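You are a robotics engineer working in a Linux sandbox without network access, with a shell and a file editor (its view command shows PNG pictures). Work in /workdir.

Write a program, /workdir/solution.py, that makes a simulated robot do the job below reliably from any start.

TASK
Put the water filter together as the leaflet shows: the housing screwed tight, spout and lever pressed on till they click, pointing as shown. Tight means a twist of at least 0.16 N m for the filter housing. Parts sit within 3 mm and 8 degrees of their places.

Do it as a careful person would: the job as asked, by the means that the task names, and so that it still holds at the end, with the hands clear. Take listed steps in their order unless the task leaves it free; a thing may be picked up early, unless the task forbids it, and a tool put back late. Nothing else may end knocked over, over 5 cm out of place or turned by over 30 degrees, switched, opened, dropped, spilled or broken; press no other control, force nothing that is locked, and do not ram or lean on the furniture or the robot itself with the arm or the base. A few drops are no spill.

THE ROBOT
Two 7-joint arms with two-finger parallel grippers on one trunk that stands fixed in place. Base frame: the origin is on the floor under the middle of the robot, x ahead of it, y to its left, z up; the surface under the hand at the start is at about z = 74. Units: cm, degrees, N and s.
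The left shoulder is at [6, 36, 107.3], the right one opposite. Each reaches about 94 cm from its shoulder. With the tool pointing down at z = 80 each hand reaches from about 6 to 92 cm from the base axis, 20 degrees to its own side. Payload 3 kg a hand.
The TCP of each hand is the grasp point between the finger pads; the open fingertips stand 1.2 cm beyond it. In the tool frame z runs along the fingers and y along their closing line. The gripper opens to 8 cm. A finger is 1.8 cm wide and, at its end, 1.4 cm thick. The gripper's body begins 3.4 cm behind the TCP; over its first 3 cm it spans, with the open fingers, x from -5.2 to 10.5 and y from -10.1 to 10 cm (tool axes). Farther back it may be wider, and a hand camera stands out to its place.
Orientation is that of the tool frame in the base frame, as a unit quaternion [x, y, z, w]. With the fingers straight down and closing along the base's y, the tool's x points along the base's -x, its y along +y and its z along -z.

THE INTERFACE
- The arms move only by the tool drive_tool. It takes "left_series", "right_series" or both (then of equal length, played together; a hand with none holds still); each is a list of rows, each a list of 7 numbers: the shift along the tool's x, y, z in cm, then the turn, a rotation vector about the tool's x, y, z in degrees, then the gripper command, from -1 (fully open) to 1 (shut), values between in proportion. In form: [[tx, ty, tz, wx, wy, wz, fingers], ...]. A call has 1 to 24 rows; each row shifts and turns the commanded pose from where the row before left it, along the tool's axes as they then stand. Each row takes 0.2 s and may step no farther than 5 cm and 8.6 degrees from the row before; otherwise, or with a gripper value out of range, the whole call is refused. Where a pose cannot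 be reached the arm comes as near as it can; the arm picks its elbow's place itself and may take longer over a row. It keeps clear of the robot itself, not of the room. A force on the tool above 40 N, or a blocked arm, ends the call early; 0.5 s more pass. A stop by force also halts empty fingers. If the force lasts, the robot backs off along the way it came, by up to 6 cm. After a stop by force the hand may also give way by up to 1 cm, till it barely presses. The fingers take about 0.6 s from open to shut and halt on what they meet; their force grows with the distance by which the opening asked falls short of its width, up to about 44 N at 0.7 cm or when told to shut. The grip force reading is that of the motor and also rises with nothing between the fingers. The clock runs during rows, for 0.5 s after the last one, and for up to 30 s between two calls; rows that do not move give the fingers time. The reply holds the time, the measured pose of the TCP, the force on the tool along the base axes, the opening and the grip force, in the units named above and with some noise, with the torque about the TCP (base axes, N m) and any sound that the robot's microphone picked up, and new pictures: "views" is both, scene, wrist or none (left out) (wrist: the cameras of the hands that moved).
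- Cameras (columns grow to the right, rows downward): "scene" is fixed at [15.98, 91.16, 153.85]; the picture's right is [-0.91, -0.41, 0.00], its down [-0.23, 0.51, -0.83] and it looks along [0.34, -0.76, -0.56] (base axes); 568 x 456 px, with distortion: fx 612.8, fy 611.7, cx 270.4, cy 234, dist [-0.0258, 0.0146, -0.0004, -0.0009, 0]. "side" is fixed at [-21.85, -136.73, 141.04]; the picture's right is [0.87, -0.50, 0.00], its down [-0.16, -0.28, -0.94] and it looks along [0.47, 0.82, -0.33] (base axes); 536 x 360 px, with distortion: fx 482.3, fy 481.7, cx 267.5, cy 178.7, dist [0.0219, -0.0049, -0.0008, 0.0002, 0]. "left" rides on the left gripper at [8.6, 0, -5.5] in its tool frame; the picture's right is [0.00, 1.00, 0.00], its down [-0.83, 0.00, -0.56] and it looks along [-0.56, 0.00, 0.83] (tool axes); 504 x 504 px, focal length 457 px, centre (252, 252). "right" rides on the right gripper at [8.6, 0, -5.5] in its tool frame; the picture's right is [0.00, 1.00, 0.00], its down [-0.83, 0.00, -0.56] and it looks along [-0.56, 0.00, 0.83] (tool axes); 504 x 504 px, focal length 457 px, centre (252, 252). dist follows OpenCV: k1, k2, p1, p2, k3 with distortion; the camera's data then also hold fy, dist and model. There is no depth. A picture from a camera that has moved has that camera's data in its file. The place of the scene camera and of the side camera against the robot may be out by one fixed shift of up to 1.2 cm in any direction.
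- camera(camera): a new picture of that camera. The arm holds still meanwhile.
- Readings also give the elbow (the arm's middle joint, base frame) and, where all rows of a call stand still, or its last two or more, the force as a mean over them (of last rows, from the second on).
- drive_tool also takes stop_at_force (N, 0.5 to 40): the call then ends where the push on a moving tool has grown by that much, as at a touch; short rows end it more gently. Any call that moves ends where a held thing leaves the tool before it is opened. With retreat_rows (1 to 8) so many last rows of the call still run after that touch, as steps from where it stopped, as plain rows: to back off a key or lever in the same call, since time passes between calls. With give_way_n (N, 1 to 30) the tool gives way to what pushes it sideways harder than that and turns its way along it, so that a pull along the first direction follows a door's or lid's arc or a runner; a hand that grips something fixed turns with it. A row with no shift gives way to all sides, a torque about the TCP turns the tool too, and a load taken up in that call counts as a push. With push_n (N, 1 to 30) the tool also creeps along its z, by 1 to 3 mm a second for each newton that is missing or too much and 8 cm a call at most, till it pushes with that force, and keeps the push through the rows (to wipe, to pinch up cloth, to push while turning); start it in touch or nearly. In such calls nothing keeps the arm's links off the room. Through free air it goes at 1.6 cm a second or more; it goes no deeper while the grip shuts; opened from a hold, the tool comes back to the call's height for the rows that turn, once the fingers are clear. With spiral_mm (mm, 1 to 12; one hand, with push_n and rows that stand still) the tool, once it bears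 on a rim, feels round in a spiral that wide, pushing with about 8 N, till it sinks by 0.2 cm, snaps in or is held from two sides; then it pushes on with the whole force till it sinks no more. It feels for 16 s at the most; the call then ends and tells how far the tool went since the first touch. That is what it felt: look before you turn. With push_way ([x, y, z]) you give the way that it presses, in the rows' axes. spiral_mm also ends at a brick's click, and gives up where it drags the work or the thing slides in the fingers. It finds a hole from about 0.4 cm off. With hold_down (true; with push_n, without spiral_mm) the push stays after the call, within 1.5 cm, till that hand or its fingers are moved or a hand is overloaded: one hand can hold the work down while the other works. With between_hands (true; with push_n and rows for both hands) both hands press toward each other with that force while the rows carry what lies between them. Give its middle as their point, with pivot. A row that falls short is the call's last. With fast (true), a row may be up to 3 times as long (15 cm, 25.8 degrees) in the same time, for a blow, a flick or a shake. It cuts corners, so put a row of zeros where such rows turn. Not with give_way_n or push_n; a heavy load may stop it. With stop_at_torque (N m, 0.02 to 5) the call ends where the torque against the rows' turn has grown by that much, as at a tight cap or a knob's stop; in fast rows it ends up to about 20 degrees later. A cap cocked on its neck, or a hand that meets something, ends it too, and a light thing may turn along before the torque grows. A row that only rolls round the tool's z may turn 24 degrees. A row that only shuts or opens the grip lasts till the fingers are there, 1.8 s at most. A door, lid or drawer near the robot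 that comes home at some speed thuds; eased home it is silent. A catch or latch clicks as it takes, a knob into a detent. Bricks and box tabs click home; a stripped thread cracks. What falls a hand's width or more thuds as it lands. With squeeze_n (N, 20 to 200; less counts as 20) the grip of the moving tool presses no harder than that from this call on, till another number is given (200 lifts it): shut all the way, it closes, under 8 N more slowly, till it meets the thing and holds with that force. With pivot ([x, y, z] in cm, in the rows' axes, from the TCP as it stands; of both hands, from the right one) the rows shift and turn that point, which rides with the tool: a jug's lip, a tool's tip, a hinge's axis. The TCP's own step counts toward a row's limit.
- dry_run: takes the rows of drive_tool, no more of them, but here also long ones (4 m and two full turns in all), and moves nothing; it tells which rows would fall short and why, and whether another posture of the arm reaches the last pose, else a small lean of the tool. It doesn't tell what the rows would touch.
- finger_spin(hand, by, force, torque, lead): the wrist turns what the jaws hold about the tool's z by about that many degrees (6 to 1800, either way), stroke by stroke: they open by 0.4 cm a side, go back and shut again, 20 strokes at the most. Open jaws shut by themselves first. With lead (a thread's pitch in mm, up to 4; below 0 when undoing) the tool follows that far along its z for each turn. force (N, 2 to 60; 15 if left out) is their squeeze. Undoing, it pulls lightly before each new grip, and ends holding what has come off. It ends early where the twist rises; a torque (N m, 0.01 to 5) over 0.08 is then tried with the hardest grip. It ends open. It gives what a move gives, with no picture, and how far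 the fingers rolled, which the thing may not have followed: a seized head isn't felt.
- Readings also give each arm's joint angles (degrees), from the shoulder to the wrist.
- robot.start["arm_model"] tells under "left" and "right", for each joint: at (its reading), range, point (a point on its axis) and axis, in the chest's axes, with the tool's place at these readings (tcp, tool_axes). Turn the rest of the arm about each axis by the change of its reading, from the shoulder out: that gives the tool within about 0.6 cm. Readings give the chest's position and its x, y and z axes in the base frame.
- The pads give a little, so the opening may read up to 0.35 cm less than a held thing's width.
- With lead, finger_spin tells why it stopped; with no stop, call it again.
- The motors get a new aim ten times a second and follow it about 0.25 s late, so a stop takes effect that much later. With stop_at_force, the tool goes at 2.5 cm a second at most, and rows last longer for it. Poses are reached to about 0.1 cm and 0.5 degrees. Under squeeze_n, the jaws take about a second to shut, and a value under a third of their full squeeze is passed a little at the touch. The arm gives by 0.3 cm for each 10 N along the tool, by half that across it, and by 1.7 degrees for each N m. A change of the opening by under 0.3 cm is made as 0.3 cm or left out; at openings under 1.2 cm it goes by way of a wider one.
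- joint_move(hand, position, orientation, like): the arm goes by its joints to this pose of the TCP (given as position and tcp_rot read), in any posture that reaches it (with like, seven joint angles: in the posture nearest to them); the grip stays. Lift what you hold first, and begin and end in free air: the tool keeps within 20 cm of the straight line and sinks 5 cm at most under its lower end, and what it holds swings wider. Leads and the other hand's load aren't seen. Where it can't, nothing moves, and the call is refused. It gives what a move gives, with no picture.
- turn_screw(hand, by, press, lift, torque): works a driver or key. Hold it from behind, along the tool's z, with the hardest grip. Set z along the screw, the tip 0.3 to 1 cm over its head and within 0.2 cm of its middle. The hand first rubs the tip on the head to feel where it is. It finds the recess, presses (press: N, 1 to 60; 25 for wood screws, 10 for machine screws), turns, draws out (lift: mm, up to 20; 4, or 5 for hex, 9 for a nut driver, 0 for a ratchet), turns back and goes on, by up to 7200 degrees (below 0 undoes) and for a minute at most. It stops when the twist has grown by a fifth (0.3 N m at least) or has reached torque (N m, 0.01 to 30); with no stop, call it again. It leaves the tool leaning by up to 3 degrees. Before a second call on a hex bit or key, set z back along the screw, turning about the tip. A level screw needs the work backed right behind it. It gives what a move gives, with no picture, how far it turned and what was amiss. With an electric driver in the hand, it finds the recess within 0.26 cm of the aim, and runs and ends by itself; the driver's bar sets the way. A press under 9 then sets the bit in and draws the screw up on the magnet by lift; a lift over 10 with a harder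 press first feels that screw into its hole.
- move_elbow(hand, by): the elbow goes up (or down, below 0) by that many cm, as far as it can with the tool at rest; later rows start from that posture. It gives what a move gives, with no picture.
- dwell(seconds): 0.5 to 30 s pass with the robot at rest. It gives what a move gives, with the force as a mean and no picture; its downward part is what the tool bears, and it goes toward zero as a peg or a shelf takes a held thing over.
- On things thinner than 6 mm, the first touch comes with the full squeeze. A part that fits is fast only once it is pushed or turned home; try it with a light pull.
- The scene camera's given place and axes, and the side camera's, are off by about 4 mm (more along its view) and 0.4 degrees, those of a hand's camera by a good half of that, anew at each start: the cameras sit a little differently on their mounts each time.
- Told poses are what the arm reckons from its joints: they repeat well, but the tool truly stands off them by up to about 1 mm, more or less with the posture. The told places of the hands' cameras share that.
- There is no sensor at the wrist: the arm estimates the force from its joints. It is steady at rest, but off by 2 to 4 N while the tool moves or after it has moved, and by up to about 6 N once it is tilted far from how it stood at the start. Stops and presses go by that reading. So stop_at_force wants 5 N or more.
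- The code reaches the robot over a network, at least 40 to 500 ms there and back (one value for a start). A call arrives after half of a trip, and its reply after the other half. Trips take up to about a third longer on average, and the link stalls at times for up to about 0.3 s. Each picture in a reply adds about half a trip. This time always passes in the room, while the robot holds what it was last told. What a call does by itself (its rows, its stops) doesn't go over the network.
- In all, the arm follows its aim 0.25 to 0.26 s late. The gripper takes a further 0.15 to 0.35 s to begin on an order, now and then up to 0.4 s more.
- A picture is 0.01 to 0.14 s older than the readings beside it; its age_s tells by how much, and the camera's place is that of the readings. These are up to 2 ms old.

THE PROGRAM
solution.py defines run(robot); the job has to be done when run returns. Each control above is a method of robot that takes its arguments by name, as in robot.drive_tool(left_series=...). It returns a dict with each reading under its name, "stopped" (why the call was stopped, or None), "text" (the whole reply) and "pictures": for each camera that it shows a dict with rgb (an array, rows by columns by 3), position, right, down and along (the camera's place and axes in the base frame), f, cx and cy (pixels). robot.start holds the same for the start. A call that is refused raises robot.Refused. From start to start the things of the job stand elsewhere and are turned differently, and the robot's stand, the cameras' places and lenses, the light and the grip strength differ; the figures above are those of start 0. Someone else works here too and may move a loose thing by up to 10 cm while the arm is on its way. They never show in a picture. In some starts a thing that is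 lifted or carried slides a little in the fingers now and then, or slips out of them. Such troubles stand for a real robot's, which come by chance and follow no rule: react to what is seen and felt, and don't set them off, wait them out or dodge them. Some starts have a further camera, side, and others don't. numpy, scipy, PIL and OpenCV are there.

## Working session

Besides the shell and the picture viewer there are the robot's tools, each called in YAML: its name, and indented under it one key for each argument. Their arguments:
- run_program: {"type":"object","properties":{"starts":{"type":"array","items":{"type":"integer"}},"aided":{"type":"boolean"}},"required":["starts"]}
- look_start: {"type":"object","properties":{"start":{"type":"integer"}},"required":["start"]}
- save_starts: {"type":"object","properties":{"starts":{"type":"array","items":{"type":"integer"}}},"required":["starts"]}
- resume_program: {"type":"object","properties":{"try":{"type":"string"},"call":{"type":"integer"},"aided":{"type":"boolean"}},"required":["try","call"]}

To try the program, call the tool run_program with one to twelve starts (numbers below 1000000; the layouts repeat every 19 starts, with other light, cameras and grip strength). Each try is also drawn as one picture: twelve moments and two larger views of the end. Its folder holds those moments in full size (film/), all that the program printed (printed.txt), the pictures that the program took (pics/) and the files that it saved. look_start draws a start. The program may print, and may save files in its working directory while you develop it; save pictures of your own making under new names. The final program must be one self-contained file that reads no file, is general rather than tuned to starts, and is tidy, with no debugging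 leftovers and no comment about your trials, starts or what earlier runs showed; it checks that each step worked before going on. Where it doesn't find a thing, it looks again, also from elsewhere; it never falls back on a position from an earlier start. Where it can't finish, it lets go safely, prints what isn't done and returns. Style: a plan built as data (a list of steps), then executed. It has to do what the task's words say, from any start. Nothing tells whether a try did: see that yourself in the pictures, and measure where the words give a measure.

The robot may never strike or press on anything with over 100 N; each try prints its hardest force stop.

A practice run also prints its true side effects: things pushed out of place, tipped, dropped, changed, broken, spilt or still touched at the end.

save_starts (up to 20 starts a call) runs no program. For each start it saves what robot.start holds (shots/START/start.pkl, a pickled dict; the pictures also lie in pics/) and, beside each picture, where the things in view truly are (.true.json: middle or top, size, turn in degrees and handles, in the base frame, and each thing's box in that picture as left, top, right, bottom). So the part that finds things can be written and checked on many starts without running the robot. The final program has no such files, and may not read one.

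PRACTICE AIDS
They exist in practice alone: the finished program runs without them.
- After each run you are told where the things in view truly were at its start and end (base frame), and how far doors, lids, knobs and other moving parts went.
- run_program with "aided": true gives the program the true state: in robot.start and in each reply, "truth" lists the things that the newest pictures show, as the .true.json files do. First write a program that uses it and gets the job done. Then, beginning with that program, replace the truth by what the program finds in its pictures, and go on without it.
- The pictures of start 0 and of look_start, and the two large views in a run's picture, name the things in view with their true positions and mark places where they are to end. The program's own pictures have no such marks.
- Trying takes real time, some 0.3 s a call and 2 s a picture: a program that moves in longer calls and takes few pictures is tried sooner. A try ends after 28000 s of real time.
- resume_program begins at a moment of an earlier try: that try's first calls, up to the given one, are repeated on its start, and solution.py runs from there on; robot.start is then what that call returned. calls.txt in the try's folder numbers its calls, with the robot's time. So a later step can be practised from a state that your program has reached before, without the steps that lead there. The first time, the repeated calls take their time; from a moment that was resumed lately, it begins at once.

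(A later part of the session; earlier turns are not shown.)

run_program:
  starts: [175,176,177,178,179,180,181,182,202,184]

```text
start 175: the program ran to its end; ended at 516 s after 297 calls; force stops 0; side effects: none; picture: runs/059_start175/film.png
truly, at the start (base frame, cm): water filter base middle [66.1, 0.2, 76.9], turned 83.0 degrees; rubber seal middle [54.9, 9.0, 74.6], turned 79.0 degrees; carbon cartridge middle [49.5, 15.0, 77.6], turned 80.0 degrees; pleated sleeve middle [79.4, 17.3, 78.2], turned -88.0 degrees; cartridge stopper middle [44.3, -18.5, 75.3], turned -99.0 degrees; filter housing middle [72.2, -20.0, 77.6], turned -78.0 degrees; filter spout middle [57.7, -22.8, 81.1], turned -76.0 degrees; filter lever middle [54.8, 18.6, 74.9], turned -14.0 degrees; spout stand middle [56.5, -18.3, 75.3], turned -76.0 degrees; divider middle [51.5, -47.9, 77.0], turned -180.0 degrees; divider middle [51.5, -52.1, 77.0], turned -180.0 degrees; divider rack middle [51.5, -50.0, 75.1], turned -90.0 degrees; sesame brittle packet middle [58.5, 36.8, 75.3], turned -2.0 degrees; upper tier middle [67.5, -45.0, 75.6], turned -180.0 degrees; teal mailer right inner wall middle [53.5, 46.9, 74.1], turned to 0.0 degrees (shut 90.0, open 0.0); inner lid middle [67.5, -54.5, 74.9], turned -180.0 degrees
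truly, at the end (base frame, cm): water filter base middle [66.2, 0.2, 76.9], turned 81.0 degrees; rubber seal middle [66.6, -3.2, 77.2], turned -94.0 degrees; carbon cartridge middle [66.6, -3.2, 81.4], turned 85.0 degrees; pleated sleeve middle [66.6, -3.3, 80.8], turned -97.0 degrees; cartridge stopper middle [66.6, -3.3, 85.5], turned -95.0 degrees; filter housing middle [66.6, -3.2, 83.1], turned 115.0 degrees; filter spout middle [66.6, 7.9, 83.0], turned 80.0 degrees; filter lever middle [71.5, 3.9, 78.0], turned 80.0 degrees; divider middle [51.5, -52.1, 77.0], turned -180.0 degrees; divider middle [51.5, -47.9, 77.0], turned -180.0 degrees; teal mailer right front ear middle [45.6, 53.4, 74.1], turned to -0.0 degrees (shut 90.0, open 0.0); divider rack middle [51.5, -50.0, 75.1], turned -90.0 degrees; teal mailer front wall middle [45.5, 64.0, 74.1], turned to 0.0 degrees (shut 90.0, open 0.0); teal mailer right outer wall middle [53.5, 52.8, 74.1], turned to -0.0 degrees (shut 90.0, open 0.0); teal mailer right wall top middle [53.5, 49.8, 74.1], turned to 0.0 degrees (shut 90.0, open 0.0); teal mailer right inner wall middle [53.5, 46.9, 74.1], turned to 0.0 degrees (shut 90.0, open 0.0)
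truly, parts that move: teal mailer right inner wall turns from 90 (shut) to 0 (open) degrees: 0 at the start, 0 to 0 on the way, 0 at the end; teal mailer right wall top turns from 90 (shut) to 0 (open) degrees: 0 at the start, 0 to 0 on the way, 0 at the end; teal mailer right outer wall turns from 90 (shut) to 0 (open) degrees: -0 at the start, -0 to -0 on the way, -0 at the end; teal mailer right front ear turns from 90 (shut) to 0 (open) degrees: -0 at the start, -0 to -0 on the way, -0 at the end; teal mailer front wall turns from 90 (shut) to 0 (open) degrees: 0 at the start, 0 to 0 on the way, 0 at the end; teal mailer right back ear turns from 90 (shut) to 0 (open) degrees: 0 at the start, 0 to 0 on the way, 0 at the end; teal mailer left front ear turns from 90 (shut) to 0 (open) degrees: -0 at the start, -0 to -0 on the way, -0 at the end; teal mailer right lid wing turns from 90 (shut) to 0 (open) degrees: 0 at the start, 0 to 0 on the way, 0 at the end
Setback while trying to put the seal on: the base is not where it was
Setback while trying to put the seal on: the base is not where it was
Setback while trying to put the seal on: the base is not where it was
Setback while trying to put the seal on: the base is not where it was

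start 176: the program ran to its end; ended at 547 s after 299 calls; force stops 0; side effects: none; picture: runs/059_start176/film.png
truly, at the start (base frame, cm): water filter base middle [55.6, -5.1, 76.9], turned -76.0 degrees; rubber seal middle [61.2, 21.6, 74.6], turned -30.0 degrees; carbon cartridge middle [66.8, 28.8, 77.6], turned 51.0 degrees; pleated sleeve middle [33.7, 27.1, 78.2], turned 13.0 degrees; cartridge stopper middle [55.3, -20.6, 75.3], turned -56.0 degrees; filter housing middle [37.8, 7.3, 77.6], turned -91.0 degrees; filter spout middle [38.6, -23.5, 81.1], turned -81.0 degrees; filter lever middle [53.0, 13.4, 74.9], turned -172.0 degrees; upper tier middle [57.5, -40.0, 75.6], turned -180.0 degrees; sesame brittle packet middle [48.5, 41.8, 75.3], turned -2.0 degrees; inner lid middle [57.5, -49.5, 74.9], turned -180.0 degrees; divider middle [41.5, -42.9, 77.0], turned -180.0 degrees; divider middle [41.5, -47.1, 77.0], turned -180.0 degrees; leaflet middle [76.8, -9.3, 87.3], turned -95.0 degrees; divider rack middle [41.5, -45.0, 75.1], turned -90.0 degrees; spout stand middle [37.8, -18.9, 75.3], turned -81.0 degrees
truly, at the end (base frame, cm): water filter base middle [55.2, -4.4, 76.9], turned -74.0 degrees; rubber seal middle [53.4, -1.5, 77.2], turned -33.0 degrees; carbon cartridge middle [53.4, -1.5, 81.4], turned 65.0 degrees; pleated sleeve middle [53.4, -1.5, 80.8], turned 13.0 degrees; cartridge stopper middle [53.5, -1.5, 85.5], turned -55.0 degrees; filter housing middle [53.4, -1.5, 83.1], turned -157.0 degrees; filter spout middle [58.2, -11.5, 83.0], turned -73.0 degrees; filter lever middle [52.0, -10.0, 78.0], turned -73.0 degrees; divider middle [41.5, -47.1, 77.0], turned -180.0 degrees; divider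 middle [41.5, -42.9, 77.0], turned -180.0 degrees; divider rack middle [41.5, -45.0, 75.1], turned -90.0 degrees; sesame brittle packet middle [48.5, 41.8, 75.3], turned -2.0 degrees; omelette cup middle [42.5, -69.5, 76.1], turned -99.0 degrees; teal mailer middle [43.5, 69.0, 74.1], turned -90.0 degrees; rice tier middle [54.5, -65.0, 76.1], turned -90.0 degrees; inner lid middle [57.5, -49.5, 74.9], turned -180.0 degrees
truly, parts that move: teal mailer right back ear turns from 90 (shut) to 0 (open) degrees: 0 at the start, 0 to 0 on the way, 0 at the end; teal mailer front wall turns from 90 (shut) to 0 (open) degrees: 0 at the start, 0 to 0 on the way, 0 at the end; teal mailer left front ear turns from 90 (shut) to 0 (open) degrees: -0 at the start, -0 to -0 on the way, -0 at the end; teal mailer left outer wall turns from 90 (shut) to 0 (open) degrees: -0 at the start, -0 to -0 on the way, -0 at the end
Setback while trying to put the cartridge on: a part slipped out of the left hand

start 177: the program ran to its end; ended at 466 s after 262 calls; force stops 0; side effects: none; picture: runs/059_start177/film.png
truly, at the start (base frame, cm): water filter base middle [67.5, -3.3, 76.9], turned -130.0 degrees; rubber seal middle [43.4, 10.4, 74.6], turned -156.0 degrees; carbon cartridge middle [61.1, 21.6, 77.6], turned 40.0 degrees; pleated sleeve middle [49.1, -1.5, 78.2], turned -163.0 degrees; cartridge stopper middle [44.5, -10.7, 75.3], turned -49.0 degrees; filter housing middle [71.3, -22.5, 77.6], turned 109.0 degrees; filter spout middle [56.8, -27.2, 81.1], turned -91.0 degrees; filter lever middle [49.7, 13.2, 74.9], turned 127.0 degrees; spout stand middle [56.8, -22.6, 75.3], turned -91.0 degrees; divider middle [51.5, -42.9,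 77.0], turned -180.0 degrees; sesame brittle packet middle [58.5, 41.8, 75.3], turned -2.0 degrees; divider middle [51.5, -47.1, 77.0], turned -180.0 degrees; divider rack middle [51.5, -45.0, 75.1], turned -90.0 degrees; leaflet middle [92.3, 2.7, 87.3], turned -92.0 degrees; upper tier middle [67.5, -40.0, 75.6], turned -180.0 degrees; inner lid middle [67.5, -49.5, 74.9], turned -180.0 degrees
truly, at the end (base frame, cm): water filter base middle [67.4, -3.1, 76.9], turned -132.0 degrees; rubber seal middle [68.9, 0.0, 77.2], turned -147.0 degrees; carbon cartridge middle [68.9, 0.0, 81.4], turned 43.0 degrees; pleated sleeve middle [68.9, -0.1, 80.8], turned -160.0 degrees; cartridge stopper middle [69.0, -0.1, 85.5], turned -46.0 degrees; filter housing middle [68.9, 0.0, 83.1], turned 110.0 degrees; filter spout middle [62.9, -9.3, 83.0], turned -134.0 degrees; filter lever middle [61.0, -3.4, 78.0], turned -132.0 degrees; divider middle [51.5, -47.1, 77.0], turned -180.0 degrees; divider middle [51.5, -42.9, 77.0], turned -180.0 degrees; divider rack middle [51.5, -45.0, 75.1], turned -90.0 degrees; omelette cup middle [52.5, -69.5, 76.1], turned -99.0 degrees; sesame brittle packet middle [58.5, 41.8, 75.3], turned -2.0 degrees; rice tier middle [64.5, -65.0, 76.1], turned -90.0 degrees; bean cup middle [52.0, -79.0, 76.1], turned -84.0 degrees; inner lid middle [67.5, -49.5, 74.9], turned -180.0 degrees
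truly, parts that move: teal mailer right front ear turns from 90 (shut) to 0 (open) degrees: -0 at the start, -0 to -0 on the way, -0 at the end; teal mailer right inner wall turns from 90 (shut) to 0 (open) degrees: 0 at the start, 0 to 0 on the way, 0 at the end; teal mailer right wall top turns from 90 (shut) to 0 (open) degrees: 0 at the start, 0 to 0 on the way, 0 at the end; teal mailer right outer wall turns from 90 (shut) to 0 (open) degrees: -0 at the start, -0 to -0 on the way, -0 at the end; teal mailer front wall turns from 90 (shut) to 0 (open) degrees: 0 at the start, 0 to 0 on the way, 0 at the end; teal mailer left front ear turns from 90 (shut) to 0 (open) degrees: -0 at the start, -0 to -0 on the way, -0 at the end
Setback while trying to press the lever on till it clicks: the lever is not where it was

start 178: the program ran to its end; ended at 607 s after 329 calls; force stops 0; side effects: none; picture: runs/059_start178/film.png
truly, at the start (base frame, cm): water filter base middle [48.0, -8.4, 76.9], turned 13.0 degrees; rubber seal middle [65.1, -9.3, 74.6], turned 36.0 degrees; carbon cartridge middle [71.5, 17.1, 77.6], turned 100.0 degrees; pleated sleeve middle [47.2, 7.1, 78.2], turned -90.0 degrees; cartridge stopper middle [31.5, -9.6, 75.3], turned 31.0 degrees; filter housing middle [59.2, -28.7, 77.6], turned 44.0 degrees; filter spout middle [45.8, -37.6, 81.1], turned -66.0 degrees; filter lever middle [63.4, 0.9, 74.9], turned -161.0 degrees; spout stand middle [43.8, -33.3, 75.3], turned -66.0 degrees; upper tier middle [57.5, -50.0, 75.6], turned -180.0 degrees; divider middle [41.5, -52.9, 77.0], turned -180.0 degrees; divider middle [41.5, -57.1, 77.0], turned -180.0 degrees; divider rack middle [41.5, -55.0, 75.1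], turned -90.0 degrees; sesame brittle packet middle [48.5, 31.8, 75.3], turned -2.0 degrees; inner lid middle [57.5, -59.5, 74.9], turned -180.0 degrees; leaflet middle [80.8, -7.4, 87.3], turned -90.0 degrees
truly, at the end (base frame, cm): water filter base middle [48.7, -8.8, 76.9], turned 10.0 degrees; rubber seal middle [45.6, -10.2, 77.2], turned 41.0 degrees; carbon cartridge middle [45.6, -10.2, 81.4], turned 94.0 degrees; pleated sleeve middle [45.6, -10.2, 80.8], turned -96.0 degrees; cartridge stopper middle [45.7, -10.2, 85.5], turned 27.0 degrees; filter housing middle [45.6, -10.2, 83.1], turned 146.0 degrees; filter spout middle [56.1, -6.5, 83.0], turned 10.0 degrees; filter lever middle [54.0, -12.5, 78.0], turned 12.0 degrees; divider middle [41.5, -52.9, 77.0], turned -180.0 degrees; divider middle [41.5, -57.1, 77.0], turned -180.0 degrees; divider rack middle [41.5, -55.0, 75.1], turned -90.0 degrees; teal mailer right front ear middle [35.6, 48.4, 74.1], turned to -0.0 degrees (shut 90.0, open 0.0); teal mailer right outer wall middle [43.5, 47.8, 74.1], turned to -0.0 degrees (shut 90.0, open 0.0); teal mailer middle [43.5, 59.0, 74.1], turned -90.0 degrees; teal mailer right inner wall middle [43.5, 41.9, 74.1], turned to 0.0 degrees (shut 90.0, open 0.0); teal mailer right back ear middle [51.4, 48.4, 74.1], turned to 0.0 degrees (shut 90.0, open 0.0)
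truly, parts that move: teal mailer right front ear turns from 90 (shut) to 0 (open) degrees: -0 at the start, -0 to -0 on the way, -0 at the end; teal mailer right outer wall turns from 90 (shut) to 0 (open) degrees: -0 at the start, -0 to -0 on the way, -0 at the end; teal mailer right inner wall turns from 90 (shut) to 0 (open) degrees: 0 at the start, 0 to 0 on the way, 0 at the end; teal mailer right back ear turns from 90 (shut) to 0 (open) degrees: 0 at the start, 0 to 0 on the way, 0 at the end; teal mailer back wall turns from 90 (shut) to 0 (open) degrees: -0 at the start, -0 to -0 on the way, -0 at the end; teal mailer left outer wall turns from 90 (shut) to 0 (open) degrees: -0 at the start, -0 to -0 on the way, -0 at the end; teal mailer right lid wing turns from 90 (shut) to 0 (open) degrees: 0 at the start, 0 to 0 on the way, 0 at the end; teal mailer front wall turns from 90 (shut) to 0 (open) degrees: 0 at the start, 0 to 0 on the way, 0 at the end
Setback while trying to put the seal on: the fingers closed to 2.2 cm, not on the seal
Setback while trying to press the spout on till it clicks: a part slipped out of the right hand

start 179: the program ran to its end; ended at 493 s after 270 calls; force stops 0; side effects: none; picture: runs/059_start179/film.png
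truly, at the start (base frame, cm): water filter base middle [50.4, 17.1, 76.9], turned -176.0 degrees; rubber seal middle [56.1, 31.0, 74.6], turned -94.0 degrees; carbon cartridge middle [45.7, 36.8, 77.6], turned -34.0 degrees; pleated sleeve middle [57.6, 2.1, 78.2], turned -82.0 degrees; cartridge stopper middle [35.8, -8.1, 75.3], turned -52.0 degrees; filter housing middle [57.9, -16.6, 77.6], turned 160.0 degrees; filter spout middle [49.1, -5.5, 81.1], turned -73.0 degrees; filter lever middle [32.1, 15.6, 74.9], turned 2.0 degrees; sesame brittle packet middle [48.5, 51.8, 75.3], turned -2.0 degrees; spout stand middle [47.8, -1.0, 75.3], turned -74.0 degrees; upper tier middle [57.5, -30.0, 75.6], turned -180.0 degrees; teal mailer right inner wall middle [43.5, 61.9, 74.1], turned to 0.0 degrees (shut 90.0, open 0.0); divider middle [41.5, -32.9, 77.0], turned -180.0 degrees; teal mailer right outer wall middle [43.5, 67.8, 74.1], turned to -0.0 degrees (shut 90.0, open 0.0); teal mailer right back ear middle [51.4, 68.4, 74.1], turned to 0.0 degrees (shut 90.0, open 0.0); divider middle [41.5, -37.1, 77.0], turned -180.0 degrees
truly, at the end (base frame, cm): water filter base middle [50.6, 17.2, 76.9], turned -176.0 degrees; rubber seal middle [53.8, 18.4, 77.2], turned -87.0 degrees; carbon cartridge middle [53.8, 18.3, 81.4], turned -44.0 degrees; pleated sleeve middle [53.7, 18.3, 80.8], turned -78.0 degrees; cartridge stopper middle [53.8, 18.3, 85.5], turned -49.0 degrees; filter housing middle [53.8, 18.3, 83.1], turned 131.0 degrees; filter spout middle [43.0, 15.7, 83.0], turned -175.0 degrees; filter lever middle [45.7, 21.4, 78.0], turned -176.0 degrees; omelette cup middle [42.5, -59.5, 76.1], turned -99.0 degrees; sesame brittle packet middle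 [48.5, 51.8, 75.3], turned -2.0 degrees; divider middle [41.5, -37.1, 77.0], turned -180.0 degrees; teal mailer right inner wall middle [43.5, 61.9, 74.1], turned to 0.0 degrees (shut 90.0, open 0.0); bean cup middle [42.0, -69.0, 76.1], turned -84.0 degrees; rice tier middle [54.5, -55.0, 76.1], turned -90.0 degrees; divider middle [41.5, -32.9, 77.0], turned -180.0 degrees; divider rack middle [41.5, -35.0, 75.1], turned -90.0 degrees
truly, parts that move: teal mailer right inner wall turns from 90 (shut) to 0 (open) degrees: 0 at the start, 0 to 0 on the way, 0 at the end; teal mailer right outer wall turns from 90 (shut) to 0 (open) degrees: -0 at the start, -0 to -0 on the way, -0 at the end; teal mailer right back ear turns from 90 (shut) to 0 (open) degrees: 0 at the start, 0 to 0 on the way, 0 at the end; teal mailer right front ear turns from 90 (shut) to 0 (open) degrees: -0 at the start, -0 to -0 on the way, -0 at the end; teal mailer front wall turns from 90 (shut) to 0 (open) degrees: 0 at the start, 0 to 0 on the way, 0 at the end; teal mailer right lid wing turns from 90 (shut) to 0 (open) degrees: 0 at the start, 0 to 0 on the way, 0 at the end

start 180: the program ran to its end; ended at 560 s after 250 calls; force stops 0; side effects: none; picture: runs/059_start180/film.png
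truly, at the start (base frame, cm): water filter base middle [53.9, 7.4, 76.9], turned 10.0 degrees; rubber seal middle [44.1, 21.6, 74.6], turned 122.0 degrees; carbon cartridge middle [33.8, 6.9, 77.6], turned -56.0 degrees; pleated sleeve middle [37.2, 31.5, 78.2], turned 124.0 degrees; cartridge stopper middle [51.6, -21.0, 75.3], turned 65.0 degrees; filter housing middle [46.7, -9.9, 77.6], turned 84.0 degrees; filter spout middle [33.3, -14.6, 81.1], turned -104.0 degrees; filter lever middle [30.3, 16.6, 74.9], turned 174.0 degrees; upper tier middle [52.5, -35.0, 75.6], turned -180.0 degrees; leaflet middle [77.6, 11.5, 87.3], turned -92.0 degrees; inner lid middle [52.5, -44.5, 74.9], turned -180.0 degrees; divider middle [36.5, -37.9, 77.0], turned -180.0 degrees; divider middle [36.5, -42.1, 77.0], turned -180.0 degrees; spout stand middle [34.5, -10.0, 75.3], turned -104.0 degrees; divider rack middle [36.5, -40.0, 75.1], turned -90.0 degrees; leaflet middle [75.4, -60.0, 87.3], turned -90.0 degrees
truly, at the end (base frame, cm): water filter base middle [53.9, 7.4, 76.9], turned 9.0 degrees; rubber seal middle [50.8, 5.9, 77.2], turned 115.0 degrees; carbon cartridge middle [50.8, 6.0, 81.4], turned -62.0 degrees; pleated sleeve middle [50.9, 6.0, 80.8], turned 119.0 degrees; cartridge stopper middle [50.8, 6.0, 85.5], turned 59.0 degrees; filter housing middle [50.8, 6.0, 83.1], turned 175.0 degrees; filter spout middle [61.3, 9.5, 83.0], turned 10.0 degrees; filter lever middle [59.1, 3.6, 78.0], turned 8.0 degrees; divider middle [36.5, -42.1, 77.0], turned -180.0 degrees; sesame brittle packet middle [43.5, 46.8, 75.3], turned -2.0 degrees; divider middle [36.5, -37.9, 77.0], turned -180.0 degrees; teal mailer right inner wall middle [38.5, 56.8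, 74.1], turned to 0.0 degrees (shut 90.0, open 0.0); omelette cup middle [37.5, -64.5, 76.1], turned -99.0 degrees; teal mailer right wall top middle [38.5, 59.8, 74.1], turned to 0.0 degrees (shut 90.0, open 0.0); rice tier middle [49.5, -60.0, 76.1], turned -90.0 degrees; divider rack middle [36.5, -40.0, 75.1], turned -90.0 degrees
truly, parts that move: teal mailer right inner wall turns from 90 (shut) to 0 (open) degrees: 0 at the start, 0 to 0 on the way, 0 at the end; teal mailer right wall top turns from 90 (shut) to 0 (open) degrees: 0 at the start, 0 to 0 on the way, 0 at the end; teal mailer right outer wall turns from 90 (shut) to 0 (open) degrees: -0 at the start, -0 to -0 on the way, -0 at the end; teal mailer right front ear turns from 90 (shut) to 0 (open) degrees: -0 at the start, -0 to -0 on the way, -0 at the end; teal mailer right back ear turns from 90 (shut) to 0 (open) degrees: 0 at the start, 0 to 0 on the way, 0 at the end; teal mailer right lid wing turns from 90 (shut) to 0 (open) degrees: 0 at the start, 0 to 0 on the way, 0 at the end

start 181: the program ran to its end; ended at 449 s after 249 calls; force stops 0; side effects: none; picture: runs/059_start181/film.png
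truly, at the start (base frame, cm): water filter base middle [60.8, 3.9, 76.9], turned 140.0 degrees; rubber seal middle [58.6, 20.8, 74.6], turned 152.0 degrees; carbon cartridge middle [69.8, 27.0, 77.6], turned 47.0 degrees; pleated sleeve middle [45.0, 11.8, 78.2], turned 9.0 degrees; cartridge stopper middle [68.9, -16.7, 75.3], turned -48.0 degrees; filter housing middle [59.7, -25.9, 77.6], turned -1.0 degrees; filter spout middle [38.6, -13.1, 81.1], turned -88.0 degrees; filter lever middle [44.6, 4.5, 74.9], turned 120.0 degrees; sesame brittle packet middle [53.5, 41.8, 75.3], turned -2.0 degrees; upper tier middle [62.5, -40.0, 75.6], turned -180.0 degrees; divider middle [46.5, -42.9, 77.0], turned -180.0 degrees; spout stand middle [38.4, -8.4, 75.3], turned -88.0 degrees; divider middle [46.5, -47.1, 77.0], turned -180.0 degrees; divider rack middle [46.5, -45.0, 75.1], turned -90.0 degrees; inner lid middle [62.5, -49.5, 74.9], turned -180.0 degrees; leaflet middle [84.8, -5.7, 87.3], turned -93.0 degrees
truly, at the end (base frame, cm): water filter base middle [60.9, 4.0, 76.9], turned 138.0 degrees; rubber seal middle [64.0, 2.5, 77.2], turned 161.0 degrees; carbon cartridge middle [64.0, 2.5, 81.4], turned 51.0 degrees; pleated sleeve middle [64.0, 2.5, 80.8], turned 12.0 degrees; cartridge stopper middle [64.0, 2.5, 85.5], turned -45.0 degrees; filter housing middle [64.0, 2.4, 83.1], turned 155.0 degrees; filter spout middle [54.7, 8.5, 83.0], turned 138.0 degrees; filter lever middle [60.7, 10.4, 78.0], turned 137.0 degrees; divider middle [46.5, -47.1, 77.0], turned -180.0 degrees; divider middle [46.5, -42.9, 77.0], turned -180.0 degrees; teal mailer right front ear middle [40.6, 58.4, 74.1], turned to -0.0 degrees (shut 90.0, open 0.0); divider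 rack middle [46.5, -45.0, 75.1], turned -90.0 degrees; teal mailer right inner wall middle [48.5, 51.9, 74.1], turned to 0.0 degrees (shut 90.0, open 0.0); teal mailer right wall top middle [48.5, 54.8, 74.1], turned to 0.0 degrees (shut 90.0, open 0.0); teal mailer right outer wall middle [48.5, 57.8, 74.1], turned to -0.0 degrees (shut 90.0, open 0.0); omelette cup middle [47.5, -69.5, 76.1], turned -99.0 degrees
truly, parts that move: teal mailer right inner wall turns from 90 (shut) to 0 (open) degrees: 0 at the start, 0 to 0 on the way, 0 at the end; teal mailer right wall top turns from 90 (shut) to 0 (open) degrees: 0 at the start, 0 to 0 on the way, 0 at the end; teal mailer right front ear turns from 90 (shut) to 0 (open) degrees: -0 at the start, -0 to -0 on the way, -0 at the end; teal mailer right outer wall turns from 90 (shut) to 0 (open) degrees: -0 at the start, -0 to -0 on the way, -0 at the end

start 182: the program ran to its end; ended at 419 s after 252 calls; force stops 0; side effects: none; picture: runs/059_start182/film.png
truly, at the start (base frame, cm): water filter base middle [51.3, -9.8, 76.9], turned 6.0 degrees; rubber seal middle [29.2, 10.9, 74.6], turned -84.0 degrees; carbon cartridge middle [55.7, 22.8, 77.6], turned 20.0 degrees; pleated sleeve middle [36.6, 22.2, 78.2], turned 56.0 degrees; cartridge stopper middle [39.2, 8.5, 75.3], turned 97.0 degrees; filter housing middle [51.1, 10.2, 77.6], turned -89.0 degrees; filter spout middle [50.5, -33.9, 81.1], turned -54.0 degrees; filter lever middle [31.6, -21.2, 74.9], turned -155.0 degrees; spout stand middle [47.7, -30.1, 75.3], turned -54.0 degrees; upper tier middle [52.5, -45.0, 75.6], turned -180.0 degrees; inner lid middle [52.5, -54.5, 74.9], turned -180.0 degrees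; sesame brittle packet middle [43.5, 36.8, 75.3], turned -2.0 degrees; divider middle [36.5, -47.9, 77.0], turned -180.0 degrees; divider middle [36.5, -52.1, 77.0], turned -180.0 degrees; leaflet middle [76.2, 2.5, 87.3], turned -87.0 degrees; divider rack middle [36.5, -50.0, 75.1], turned -90.0 degrees
truly, at the end (base frame, cm): water filter base middle [51.3, -9.9, 76.9], turned 6.0 degrees; rubber seal middle [48.1, -11.1, 77.2], turned -84.0 degrees; carbon cartridge middle [48.1, -11.1, 81.4], turned 27.0 degrees; pleated sleeve middle [48.1, -11.2, 80.8], turned 62.0 degrees; cartridge stopper middle [48.1, -11.1, 85.5], turned 90.0 degrees; filter housing middle [48.1, -11.1, 83.1], turned -141.0 degrees; filter spout middle [58.8, -8.2, 83.0], turned 6.0 degrees; filter lever middle [56.3, -13.9, 78.0], turned 7.0 degrees; divider middle [36.5, -52.1, 77.0], turned -180.0 degrees; divider middle [36.5, -47.9, 77.0], turned -180.0 degrees; divider rack middle [36.5, -50.0, 75.1], turned -90.0 degrees; teal mailer right outer wall middle [38.5, 52.8, 74.1], turned to -0.0 degrees (shut 90.0, open 0.0); teal mailer right wall top middle [38.5, 49.8, 74.1], turned to 0.0 degrees (shut 90.0, open 0.0); teal mailer right inner wall middle [38.5, 46.8, 74.1], turned to 0.0 degrees (shut 90.0, open 0.0); teal mailer right front ear middle [30.6, 53.4, 74.1], turned to -0.0 degrees (shut 90.0, open 0.0); teal mailer right back ear middle [46.4, 53.4, 74.1], turned to 0.0 degrees (shut 90.0, open 0.0)
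truly, parts that move: teal mailer right inner wall turns from 90 (shut) to 0 (open) degrees: 0 at the start, 0 to 0 on the way, 0 at the end; teal mailer right outer wall turns from 90 (shut) to 0 (open) degrees: -0 at the start, -0 to -0 on the way, -0 at the end; teal mailer right wall top turns from 90 (shut) to 0 (open) degrees: 0 at the start, 0 to 0 on the way, 0 at the end; teal mailer right front ear turns from 90 (shut) to 0 (open) degrees: -0 at the start, -0 to -0 on the way, -0 at the end; teal mailer right back ear turns from 90 (shut) to 0 (open) degrees: 0 at the start, 0 to 0 on the way, 0 at the end; teal mailer front wall turns from 90 (shut) to 0 (open) degrees: 0 at the start, 0 to 0 on the way, 0 at the end; teal mailer right lid wing turns from 90 (shut) to 0 (open) degrees: 0 at the start, 0 to 0 on the way, 0 at the end

start 202: the program ran to its end; ended at 505 s after 252 calls; force stops 0; side effects: none; picture: runs/059_start202/film.png
truly, at the start (base frame, cm): water filter base middle [57.4, 2.3, 76.9], turned 2.0 degrees; rubber seal middle [46.8, 13.1, 74.6], turned 84.0 degrees; carbon cartridge middle [43.6, -3.3, 77.6], turned -126.0 degrees; pleated sleeve middle [53.7, 25.6, 78.2], turned -68.0 degrees; cartridge stopper middle [39.5, 3.9, 75.4], turned 90.0 degrees; filter housing middle [61.4, -16.0, 77.6], turned -112.0 degrees; filter spout middle [39.0, -26.4, 81.1], turned -121.0 degrees; filter lever middle [42.1, 6.0, 74.9], turned -125.0 degrees; upper tier middle [57.5, -40.0, 75.6], turned -180.0 degrees; sesame brittle packet middle [48.5, 41.8, 75.3], turned -2.0 degrees; spout stand middle [41.4, -22.4, 75.3], turned -121.0 degrees; divider middle [41.5, -42.9, 77.0], turned -180.0 degrees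; inner lid middle [57.5, -49.5, 74.9], turned -180.0 degrees; divider middle [41.5, -47.1, 77.0], turned -180.0 degrees; divider rack middle [41.5, -45.0, 75.1], turned -90.0 degrees; leaflet middle [82.0, -6.8, 87.3], turned -84.0 degrees
truly, at the end (base frame, cm): water filter base middle [57.4, 2.3, 76.9], turned 2.0 degrees; rubber seal middle [54.1, 1.3, 77.2], turned 85.0 degrees; carbon cartridge middle [54.2, 1.2, 81.4], turned -121.0 degrees; pleated sleeve middle [54.1, 1.2, 80.8], turned -65.0 degrees; cartridge stopper middle [54.1, 1.2, 85.5], turned 95.0 degrees; filter housing middle [54.1, 1.2, 83.1], turned 87.0 degrees; filter spout middle [65.0, 3.4, 83.0], turned 2.0 degrees; filter lever middle [62.0, -2.1, 78.0], turned 3.0 degrees; divider middle [41.5, -47.1, 77.0], turned -180.0 degrees; divider middle [41.5, -42.9, 77.0], turned -180.0 degrees; divider rack middle [41.5, -45.0, 75.1], turned -90.0 degrees; teal mailer right inner wall middle [43.5, 51.8, 74.1], turned to 0.0 degrees (shut 90.0, open 0.0); teal mailer right wall top middle [43.5, 54.8, 74.1], turned to 0.0 degrees (shut 90.0, open 0.0); teal mailer right front ear middle [35.6, 58.4, 74.1], turned to -0.0 degrees (shut 90.0, open 0.0); teal mailer right outer wall middle [43.5, 57.7, 74.1], turned to -0.0 degrees (shut 90.0, open 0.0); sesame brittle packet middle [48.5, 41.8, 75.3], turned -2.0 degrees
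truly, parts that move: teal mailer right inner wall turns from 90 (shut) to 0 (open) degrees: 0 at the start, 0 to 0 on the way, 0 at the end; teal mailer right back ear turns from 90 (shut) to 0 (open) degrees: 0 at the start, 0 to 0 on the way, 0 at the end; teal mailer right wall top turns from 90 (shut) to 0 (open) degrees: 0 at the start, 0 to 0 on the way, 0 at the end; teal mailer right front ear turns from 90 (shut) to 0 (open) degrees: -0 at the start, -0 to -0 on the way, -0 at the end; teal mailer right outer wall turns from 90 (shut) to 0 (open) degrees: -0 at the start, -0 to -0 on the way, -0 at the end
Setback while trying to put the housing on: a part slipped out of the right hand

start 184: the program ran to its end; ended at 491 s after 284 calls; force stops 0; side effects: none; picture: runs/059_start184/film.png
truly, at the start (base frame, cm): water filter base middle [55.9, 1.2, 76.9], turned 85.0 degrees; rubber seal middle [38.4, 20.8, 74.6], turned 89.0 degrees; carbon cartridge middle [47.4, 28.8, 77.6], turned -58.0 degrees; pleated sleeve middle [61.3, 22.0, 78.2], turned -64.0 degrees; cartridge stopper middle [50.1, 14.8, 75.3], turned -65.0 degrees; filter housing middle [64.1, -19.8, 77.6], turned -93.0 degrees; filter spout middle [35.2, -9.2, 81.1], turned -112.0 degrees; filter lever middle [45.3, 14.9, 74.9], turned 43.0 degrees; upper tier middle [57.5, -35.0, 75.6], turned -180.0 degrees; sesame brittle packet middle [48.5, 46.8, 75.3], turned -2.0 degrees; divider middle [41.5, -37.9, 77.0], turned -180.0 degrees; inner lid middle [57.5, -44.5, 74.9], turned -180.0 degrees; leaflet middle [82.4, 2.7, 87.3], turned -91.0 degrees; divider middle [41.5, -42.1, 77.0], turned -180.0 degrees; divider rack middle [41.5, -40.0, 75.1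], turned -90.0 degrees; spout stand middle [36.9, -4.8, 75.3], turned -112.0 degrees
truly, at the end (base frame, cm): water filter base middle [55.9, 0.6, 76.9], turned 87.0 degrees; rubber seal middle [56.7, -2.7, 77.2], turned 82.0 degrees; carbon cartridge middle [56.7, -2.8, 81.4], turned -61.0 degrees; pleated sleeve middle [56.6, -2.8, 80.8], turned 70.0 degrees; cartridge stopper middle [56.6, -2.7, 85.5], turned -68.0 degrees; filter housing middle [56.6, -2.7, 83.1], turned 147.0 degrees; filter spout middle [55.4, 8.3, 83.0], turned 87.0 degrees; filter lever middle [60.7, 4.9, 78.0], turned 87.0 degrees; divider middle [41.5, -42.1, 77.0], turned -180.0 degrees; divider middle [41.5, -37.9, 77.0], turned -180.0 degrees; omelette cup middle [42.5, -64.5, 76.1], turned -99.0 degrees; teal mailer right inner wall middle [43.5, 56.8, 74.1], turned to 0.0 degrees (shut 90.0, open 0.0); sesame brittle packet middle [48.5, 46.8, 75.3], turned -2.0 degrees; teal mailer right wall top middle [43.5, 59.8, 74.1], turned to 0.0 degrees (shut 90.0, open 0.0); divider rack middle [41.5, -40.0, 75.1], turned -90.0 degrees; teal mailer right front ear middle [35.6, 63.4, 74.1], turned to -0.0 degrees (shut 90.0, open 0.0)
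truly, parts that move: teal mailer right inner wall turns from 90 (shut) to 0 (open) degrees: 0 at the start, 0 to 0 on the way, 0 at the end; teal mailer right wall top turns from 90 (shut) to 0 (open) degrees: 0 at the start, 0 to 0 on the way, 0 at the end; teal mailer right front ear turns from 90 (shut) to 0 (open) degrees: -0 at the start, -0 to -0 on the way, -0 at the end; teal mailer right outer wall turns from 90 (shut) to 0 (open) degrees: -0 at the start, -0 to -0 on the way, -0 at the end; teal mailer right back ear turns from 90 (shut) to 0 (open) degrees: 0 at the start, 0 to 0 on the way, 0 at the end; teal mailer front wall turns from 90 (shut) to 0 (open) degrees: 0 at the start, 0 to 0 on the way, 0 at the end
Setback while trying to put the sleeve on: a part slipped out of the left hand
```

```bash
cd /workdir/runs/059_start175; ls pics | head -60; sed -n 1,90p calls.txt | tr '\n' ';'
```

```text
000_left.json
000_left.png
000_right.json
000_right.png
000_scene.json
000_scene.png
000_side.json
000_side.png
006_left.json
006_left.png
008_left.json
008_left.png
010_left.json
010_left.png
014_right.json
014_right.png
016_right.json
016_right.png
019_right.json
019_right.png
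024_right.json
024_right.png
030_right.json
030_right.png
033_right.json
033_right.png
039_left.json
039_left.png
042_left.json
042_left.png
046_right.json
046_right.png
049_right.json
049_right.png
056_left.json
056_left.png
058_left.json
058_left.png
063_right.json
063_right.png
066_right.json
066_right.png
073_left.json
073_left.png
075_left.json
075_left.png
079_right.json
079_right.png
083_right.json
083_right.png
089_left.json
089_left.png
091_left.json
091_left.png
095_right.json
095_right.png
099_right.json
099_right.png
106_right.json
106_right.png
1 1.2 s drive_tool;2 3.2 s joint_move;3 4.0 s drive_tool;4 5.6 s joint_move;5 5.7 s camera;6 7.5 s joint_move;7 7.6 s camera;8 9.3 s joint_move;9 9.4 s camera;10 12.2 s joint_move;11 13.9 s joint_move;12 14.0 s camera;13 15.9 s joint_move;14 16.0 s camera;15 17.8 s joint_move;16 17.9 s camera;17 38.5 s joint_move;18 39.9 s drive_tool;19 41.1 s drive_tool;20 41.1 s camera;21 42.2 s drive_tool;22 45.0 s drive_tool;23 46.0 s drive_tool;24 47.2 s drive_tool;25 47.3 s camera;26 50.5 s drive_tool;27 50.6 s camera;28 52.3 s drive_tool;29 53.6 s drive_tool;30 56.3 s joint_move;31 59.9 s joint_move;32 60.0 s camera;33 62.4 s joint_move;34 62.5 s camera;35 66.9 s joint_move;36 73.1 s drive_tool;37 73.2 s camera;38 74.4 s drive_tool;39 76.0 s drive_tool;40 76.1 s camera;41 77.8 s drive_tool;42 79.2 s drive_tool;43 81.9 s joint_move;44 86.2 s joint_move;45 86.2 s camera;46 88.7 s joint_move;47 88.7 s camera;48 92.8 s joint_move;49 98.7 s drive_tool;50 98.8 s camera;51 100.0 s drive_tool;52 101.4 s drive_tool;53 101.5 s camera;54 103.1 s drive_tool;55 104.5 s drive_tool;56 107.4 s joint_move;57 111.6 s joint_move;58 111.7 s camera;59 114.1 s joint_move;60 114.2 s camera;61 118.0 s joint_move;62 123.8 s drive_tool;63 123.9 s camera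;64 125.2 s drive_tool;65 126.8 s drive_tool;66 126.9 s camera;67 128.6 s drive_tool;68 130.1 s drive_tool;69 132.8 s joint_move;70 137.1 s joint_move;71 137.1 s camera;72 139.6 s joint_move;73 139.7 s camera;74 143.7 s joint_move;75 150.8 s drive_tool;76 150.9 s camera;77 152.1 s drive_tool;78 152.9 s drive_tool;79 153.0 s camera;80 154.2 s drive_tool;81 157.1 s drive_tool;82 161.6 s drive_tool;83 162.6 s drive_tool;84 164.2 s drive_tool;85 164.3 s camera;86 166.4 s drive_tool;87 169.2 s joint_move;88 171.6 s joint_move;89 173.8 s drive_tool;90 174.9 s drive_tool;
```

View /workdir/runs/059_start175/film.png

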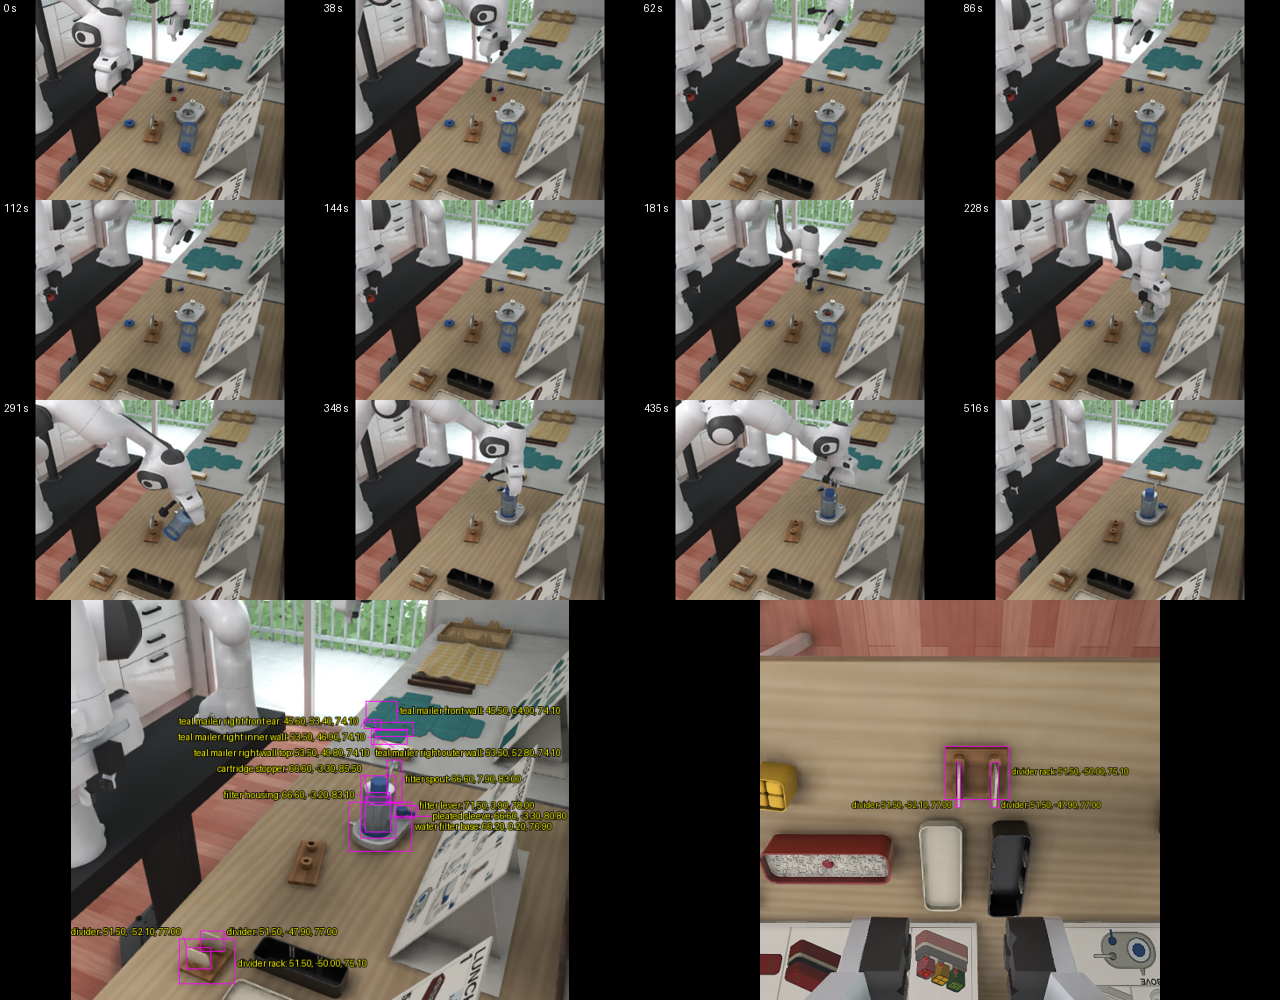

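```bash
cd /workdir/runs/059_start175/pics; python - <<'E'
import cv2,numpy as np
ims=[cv2.imread(n+'.png') for n in ('033_right','046_right','049_right','066_right','099_right','106_right')]
cv2.imwrite('/workdir/dev/m175.png',np.vstack([np.hstack(ims[:3]),np.hstack(ims[3:])]))
E
cd /workdir/dev; grep -n "def fit" -A48 src/e_vision.py; sed -n 1,60p rp.py
```

```text
140:def fit(thing, views, others, doubt, hinge=None, solid=True):
141-    """Lay the thing on the pictures' edges. Gives it, and the share of its visible edges that the pictures bear out.
142-
143-    `doubt` is how far it may be off, along (cm) and about (degrees) the axes of `hinge`.
144-    """
145-    hinge = frame(thing.middle) if hinge is None else hinge
146-    doubt, total = np.maximum(doubt, 1e-4), np.zeros(6)
147-    slack = 1.0 if len(views) == 1 else 1.8
148-    size = np.linalg.norm(thing.hull - hinge[:3, 3], axis=1).max()
149-    sway = max(doubt[:3].max(), np.radians(doubt[3:].max()) * size) * max(view.scale(thing.middle) for view in views)
150-    now = thing
151-    for search in (1.0, 0.25, 0.0, 0.0):
152-        outline = Outline(now, views, others + [now] * solid, hinge, int(min(3 * search * sway, 90)) + 6)
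153-        if outline.count < 12:
154-            return thing, 0.0
155-        total += outline.search(search * doubt) if search else outline.settle(doubt, total, slack)
156-        now = thing.moved(hinge @ frame(total[:3]) @ turn(total[3:], 1) @ inverse(hinge))
157-    return now, float(outline.nearest(np.zeros(6), 2 * slack)[1].mean())
# replay helpers: views(run) gives View objects for all camera calls
exec(open('/workdir/dev/lib.py').read())
def load(run): return pickle.load(open(f'/workdir/runs/{run}/log.pkl','rb'))
class Done(BaseException): pass
class Replay:
    class Refused(Exception): pass
    def __init__(s,L,upto=None): s.L=L;s.k=0;s.start=L[0][2];s.upto=upto or len(L)-1
    def __getattr__(s,name):
        def call(**kw):
            s.k+=1
            if s.k>s.upto or s.L[s.k][0]!=name: raise Done((s.k,name))
            if isinstance(s.L[s.k][2],str): raise s.Refused(s.L[s.k][2])
            return s.L[s.k][2]
        return call
def views(run):
    L=load(run);R=Replay(L);A={h:Arm(R,h) for h in('left','right')};out={}
    for k,(n,kw,o) in enumerate(L):
        if isinstance(o,dict) and 'left_position' in o: last=o
        if n=='camera':
            a=A[kw['camera']];a.load=None;a.read(last);a.load=None if float(last[a.side+'_gripper_force'])<3 else 1;R.k=k-1;v=a.look();v.T={t.shape:t for t in trues([t for t in o.get('truth') or [] if 'centre' in t]).values()};v.tool=a.aim;v.o=last;v.h=a.side;v.w=a.width;out[k]=v
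    return out
```

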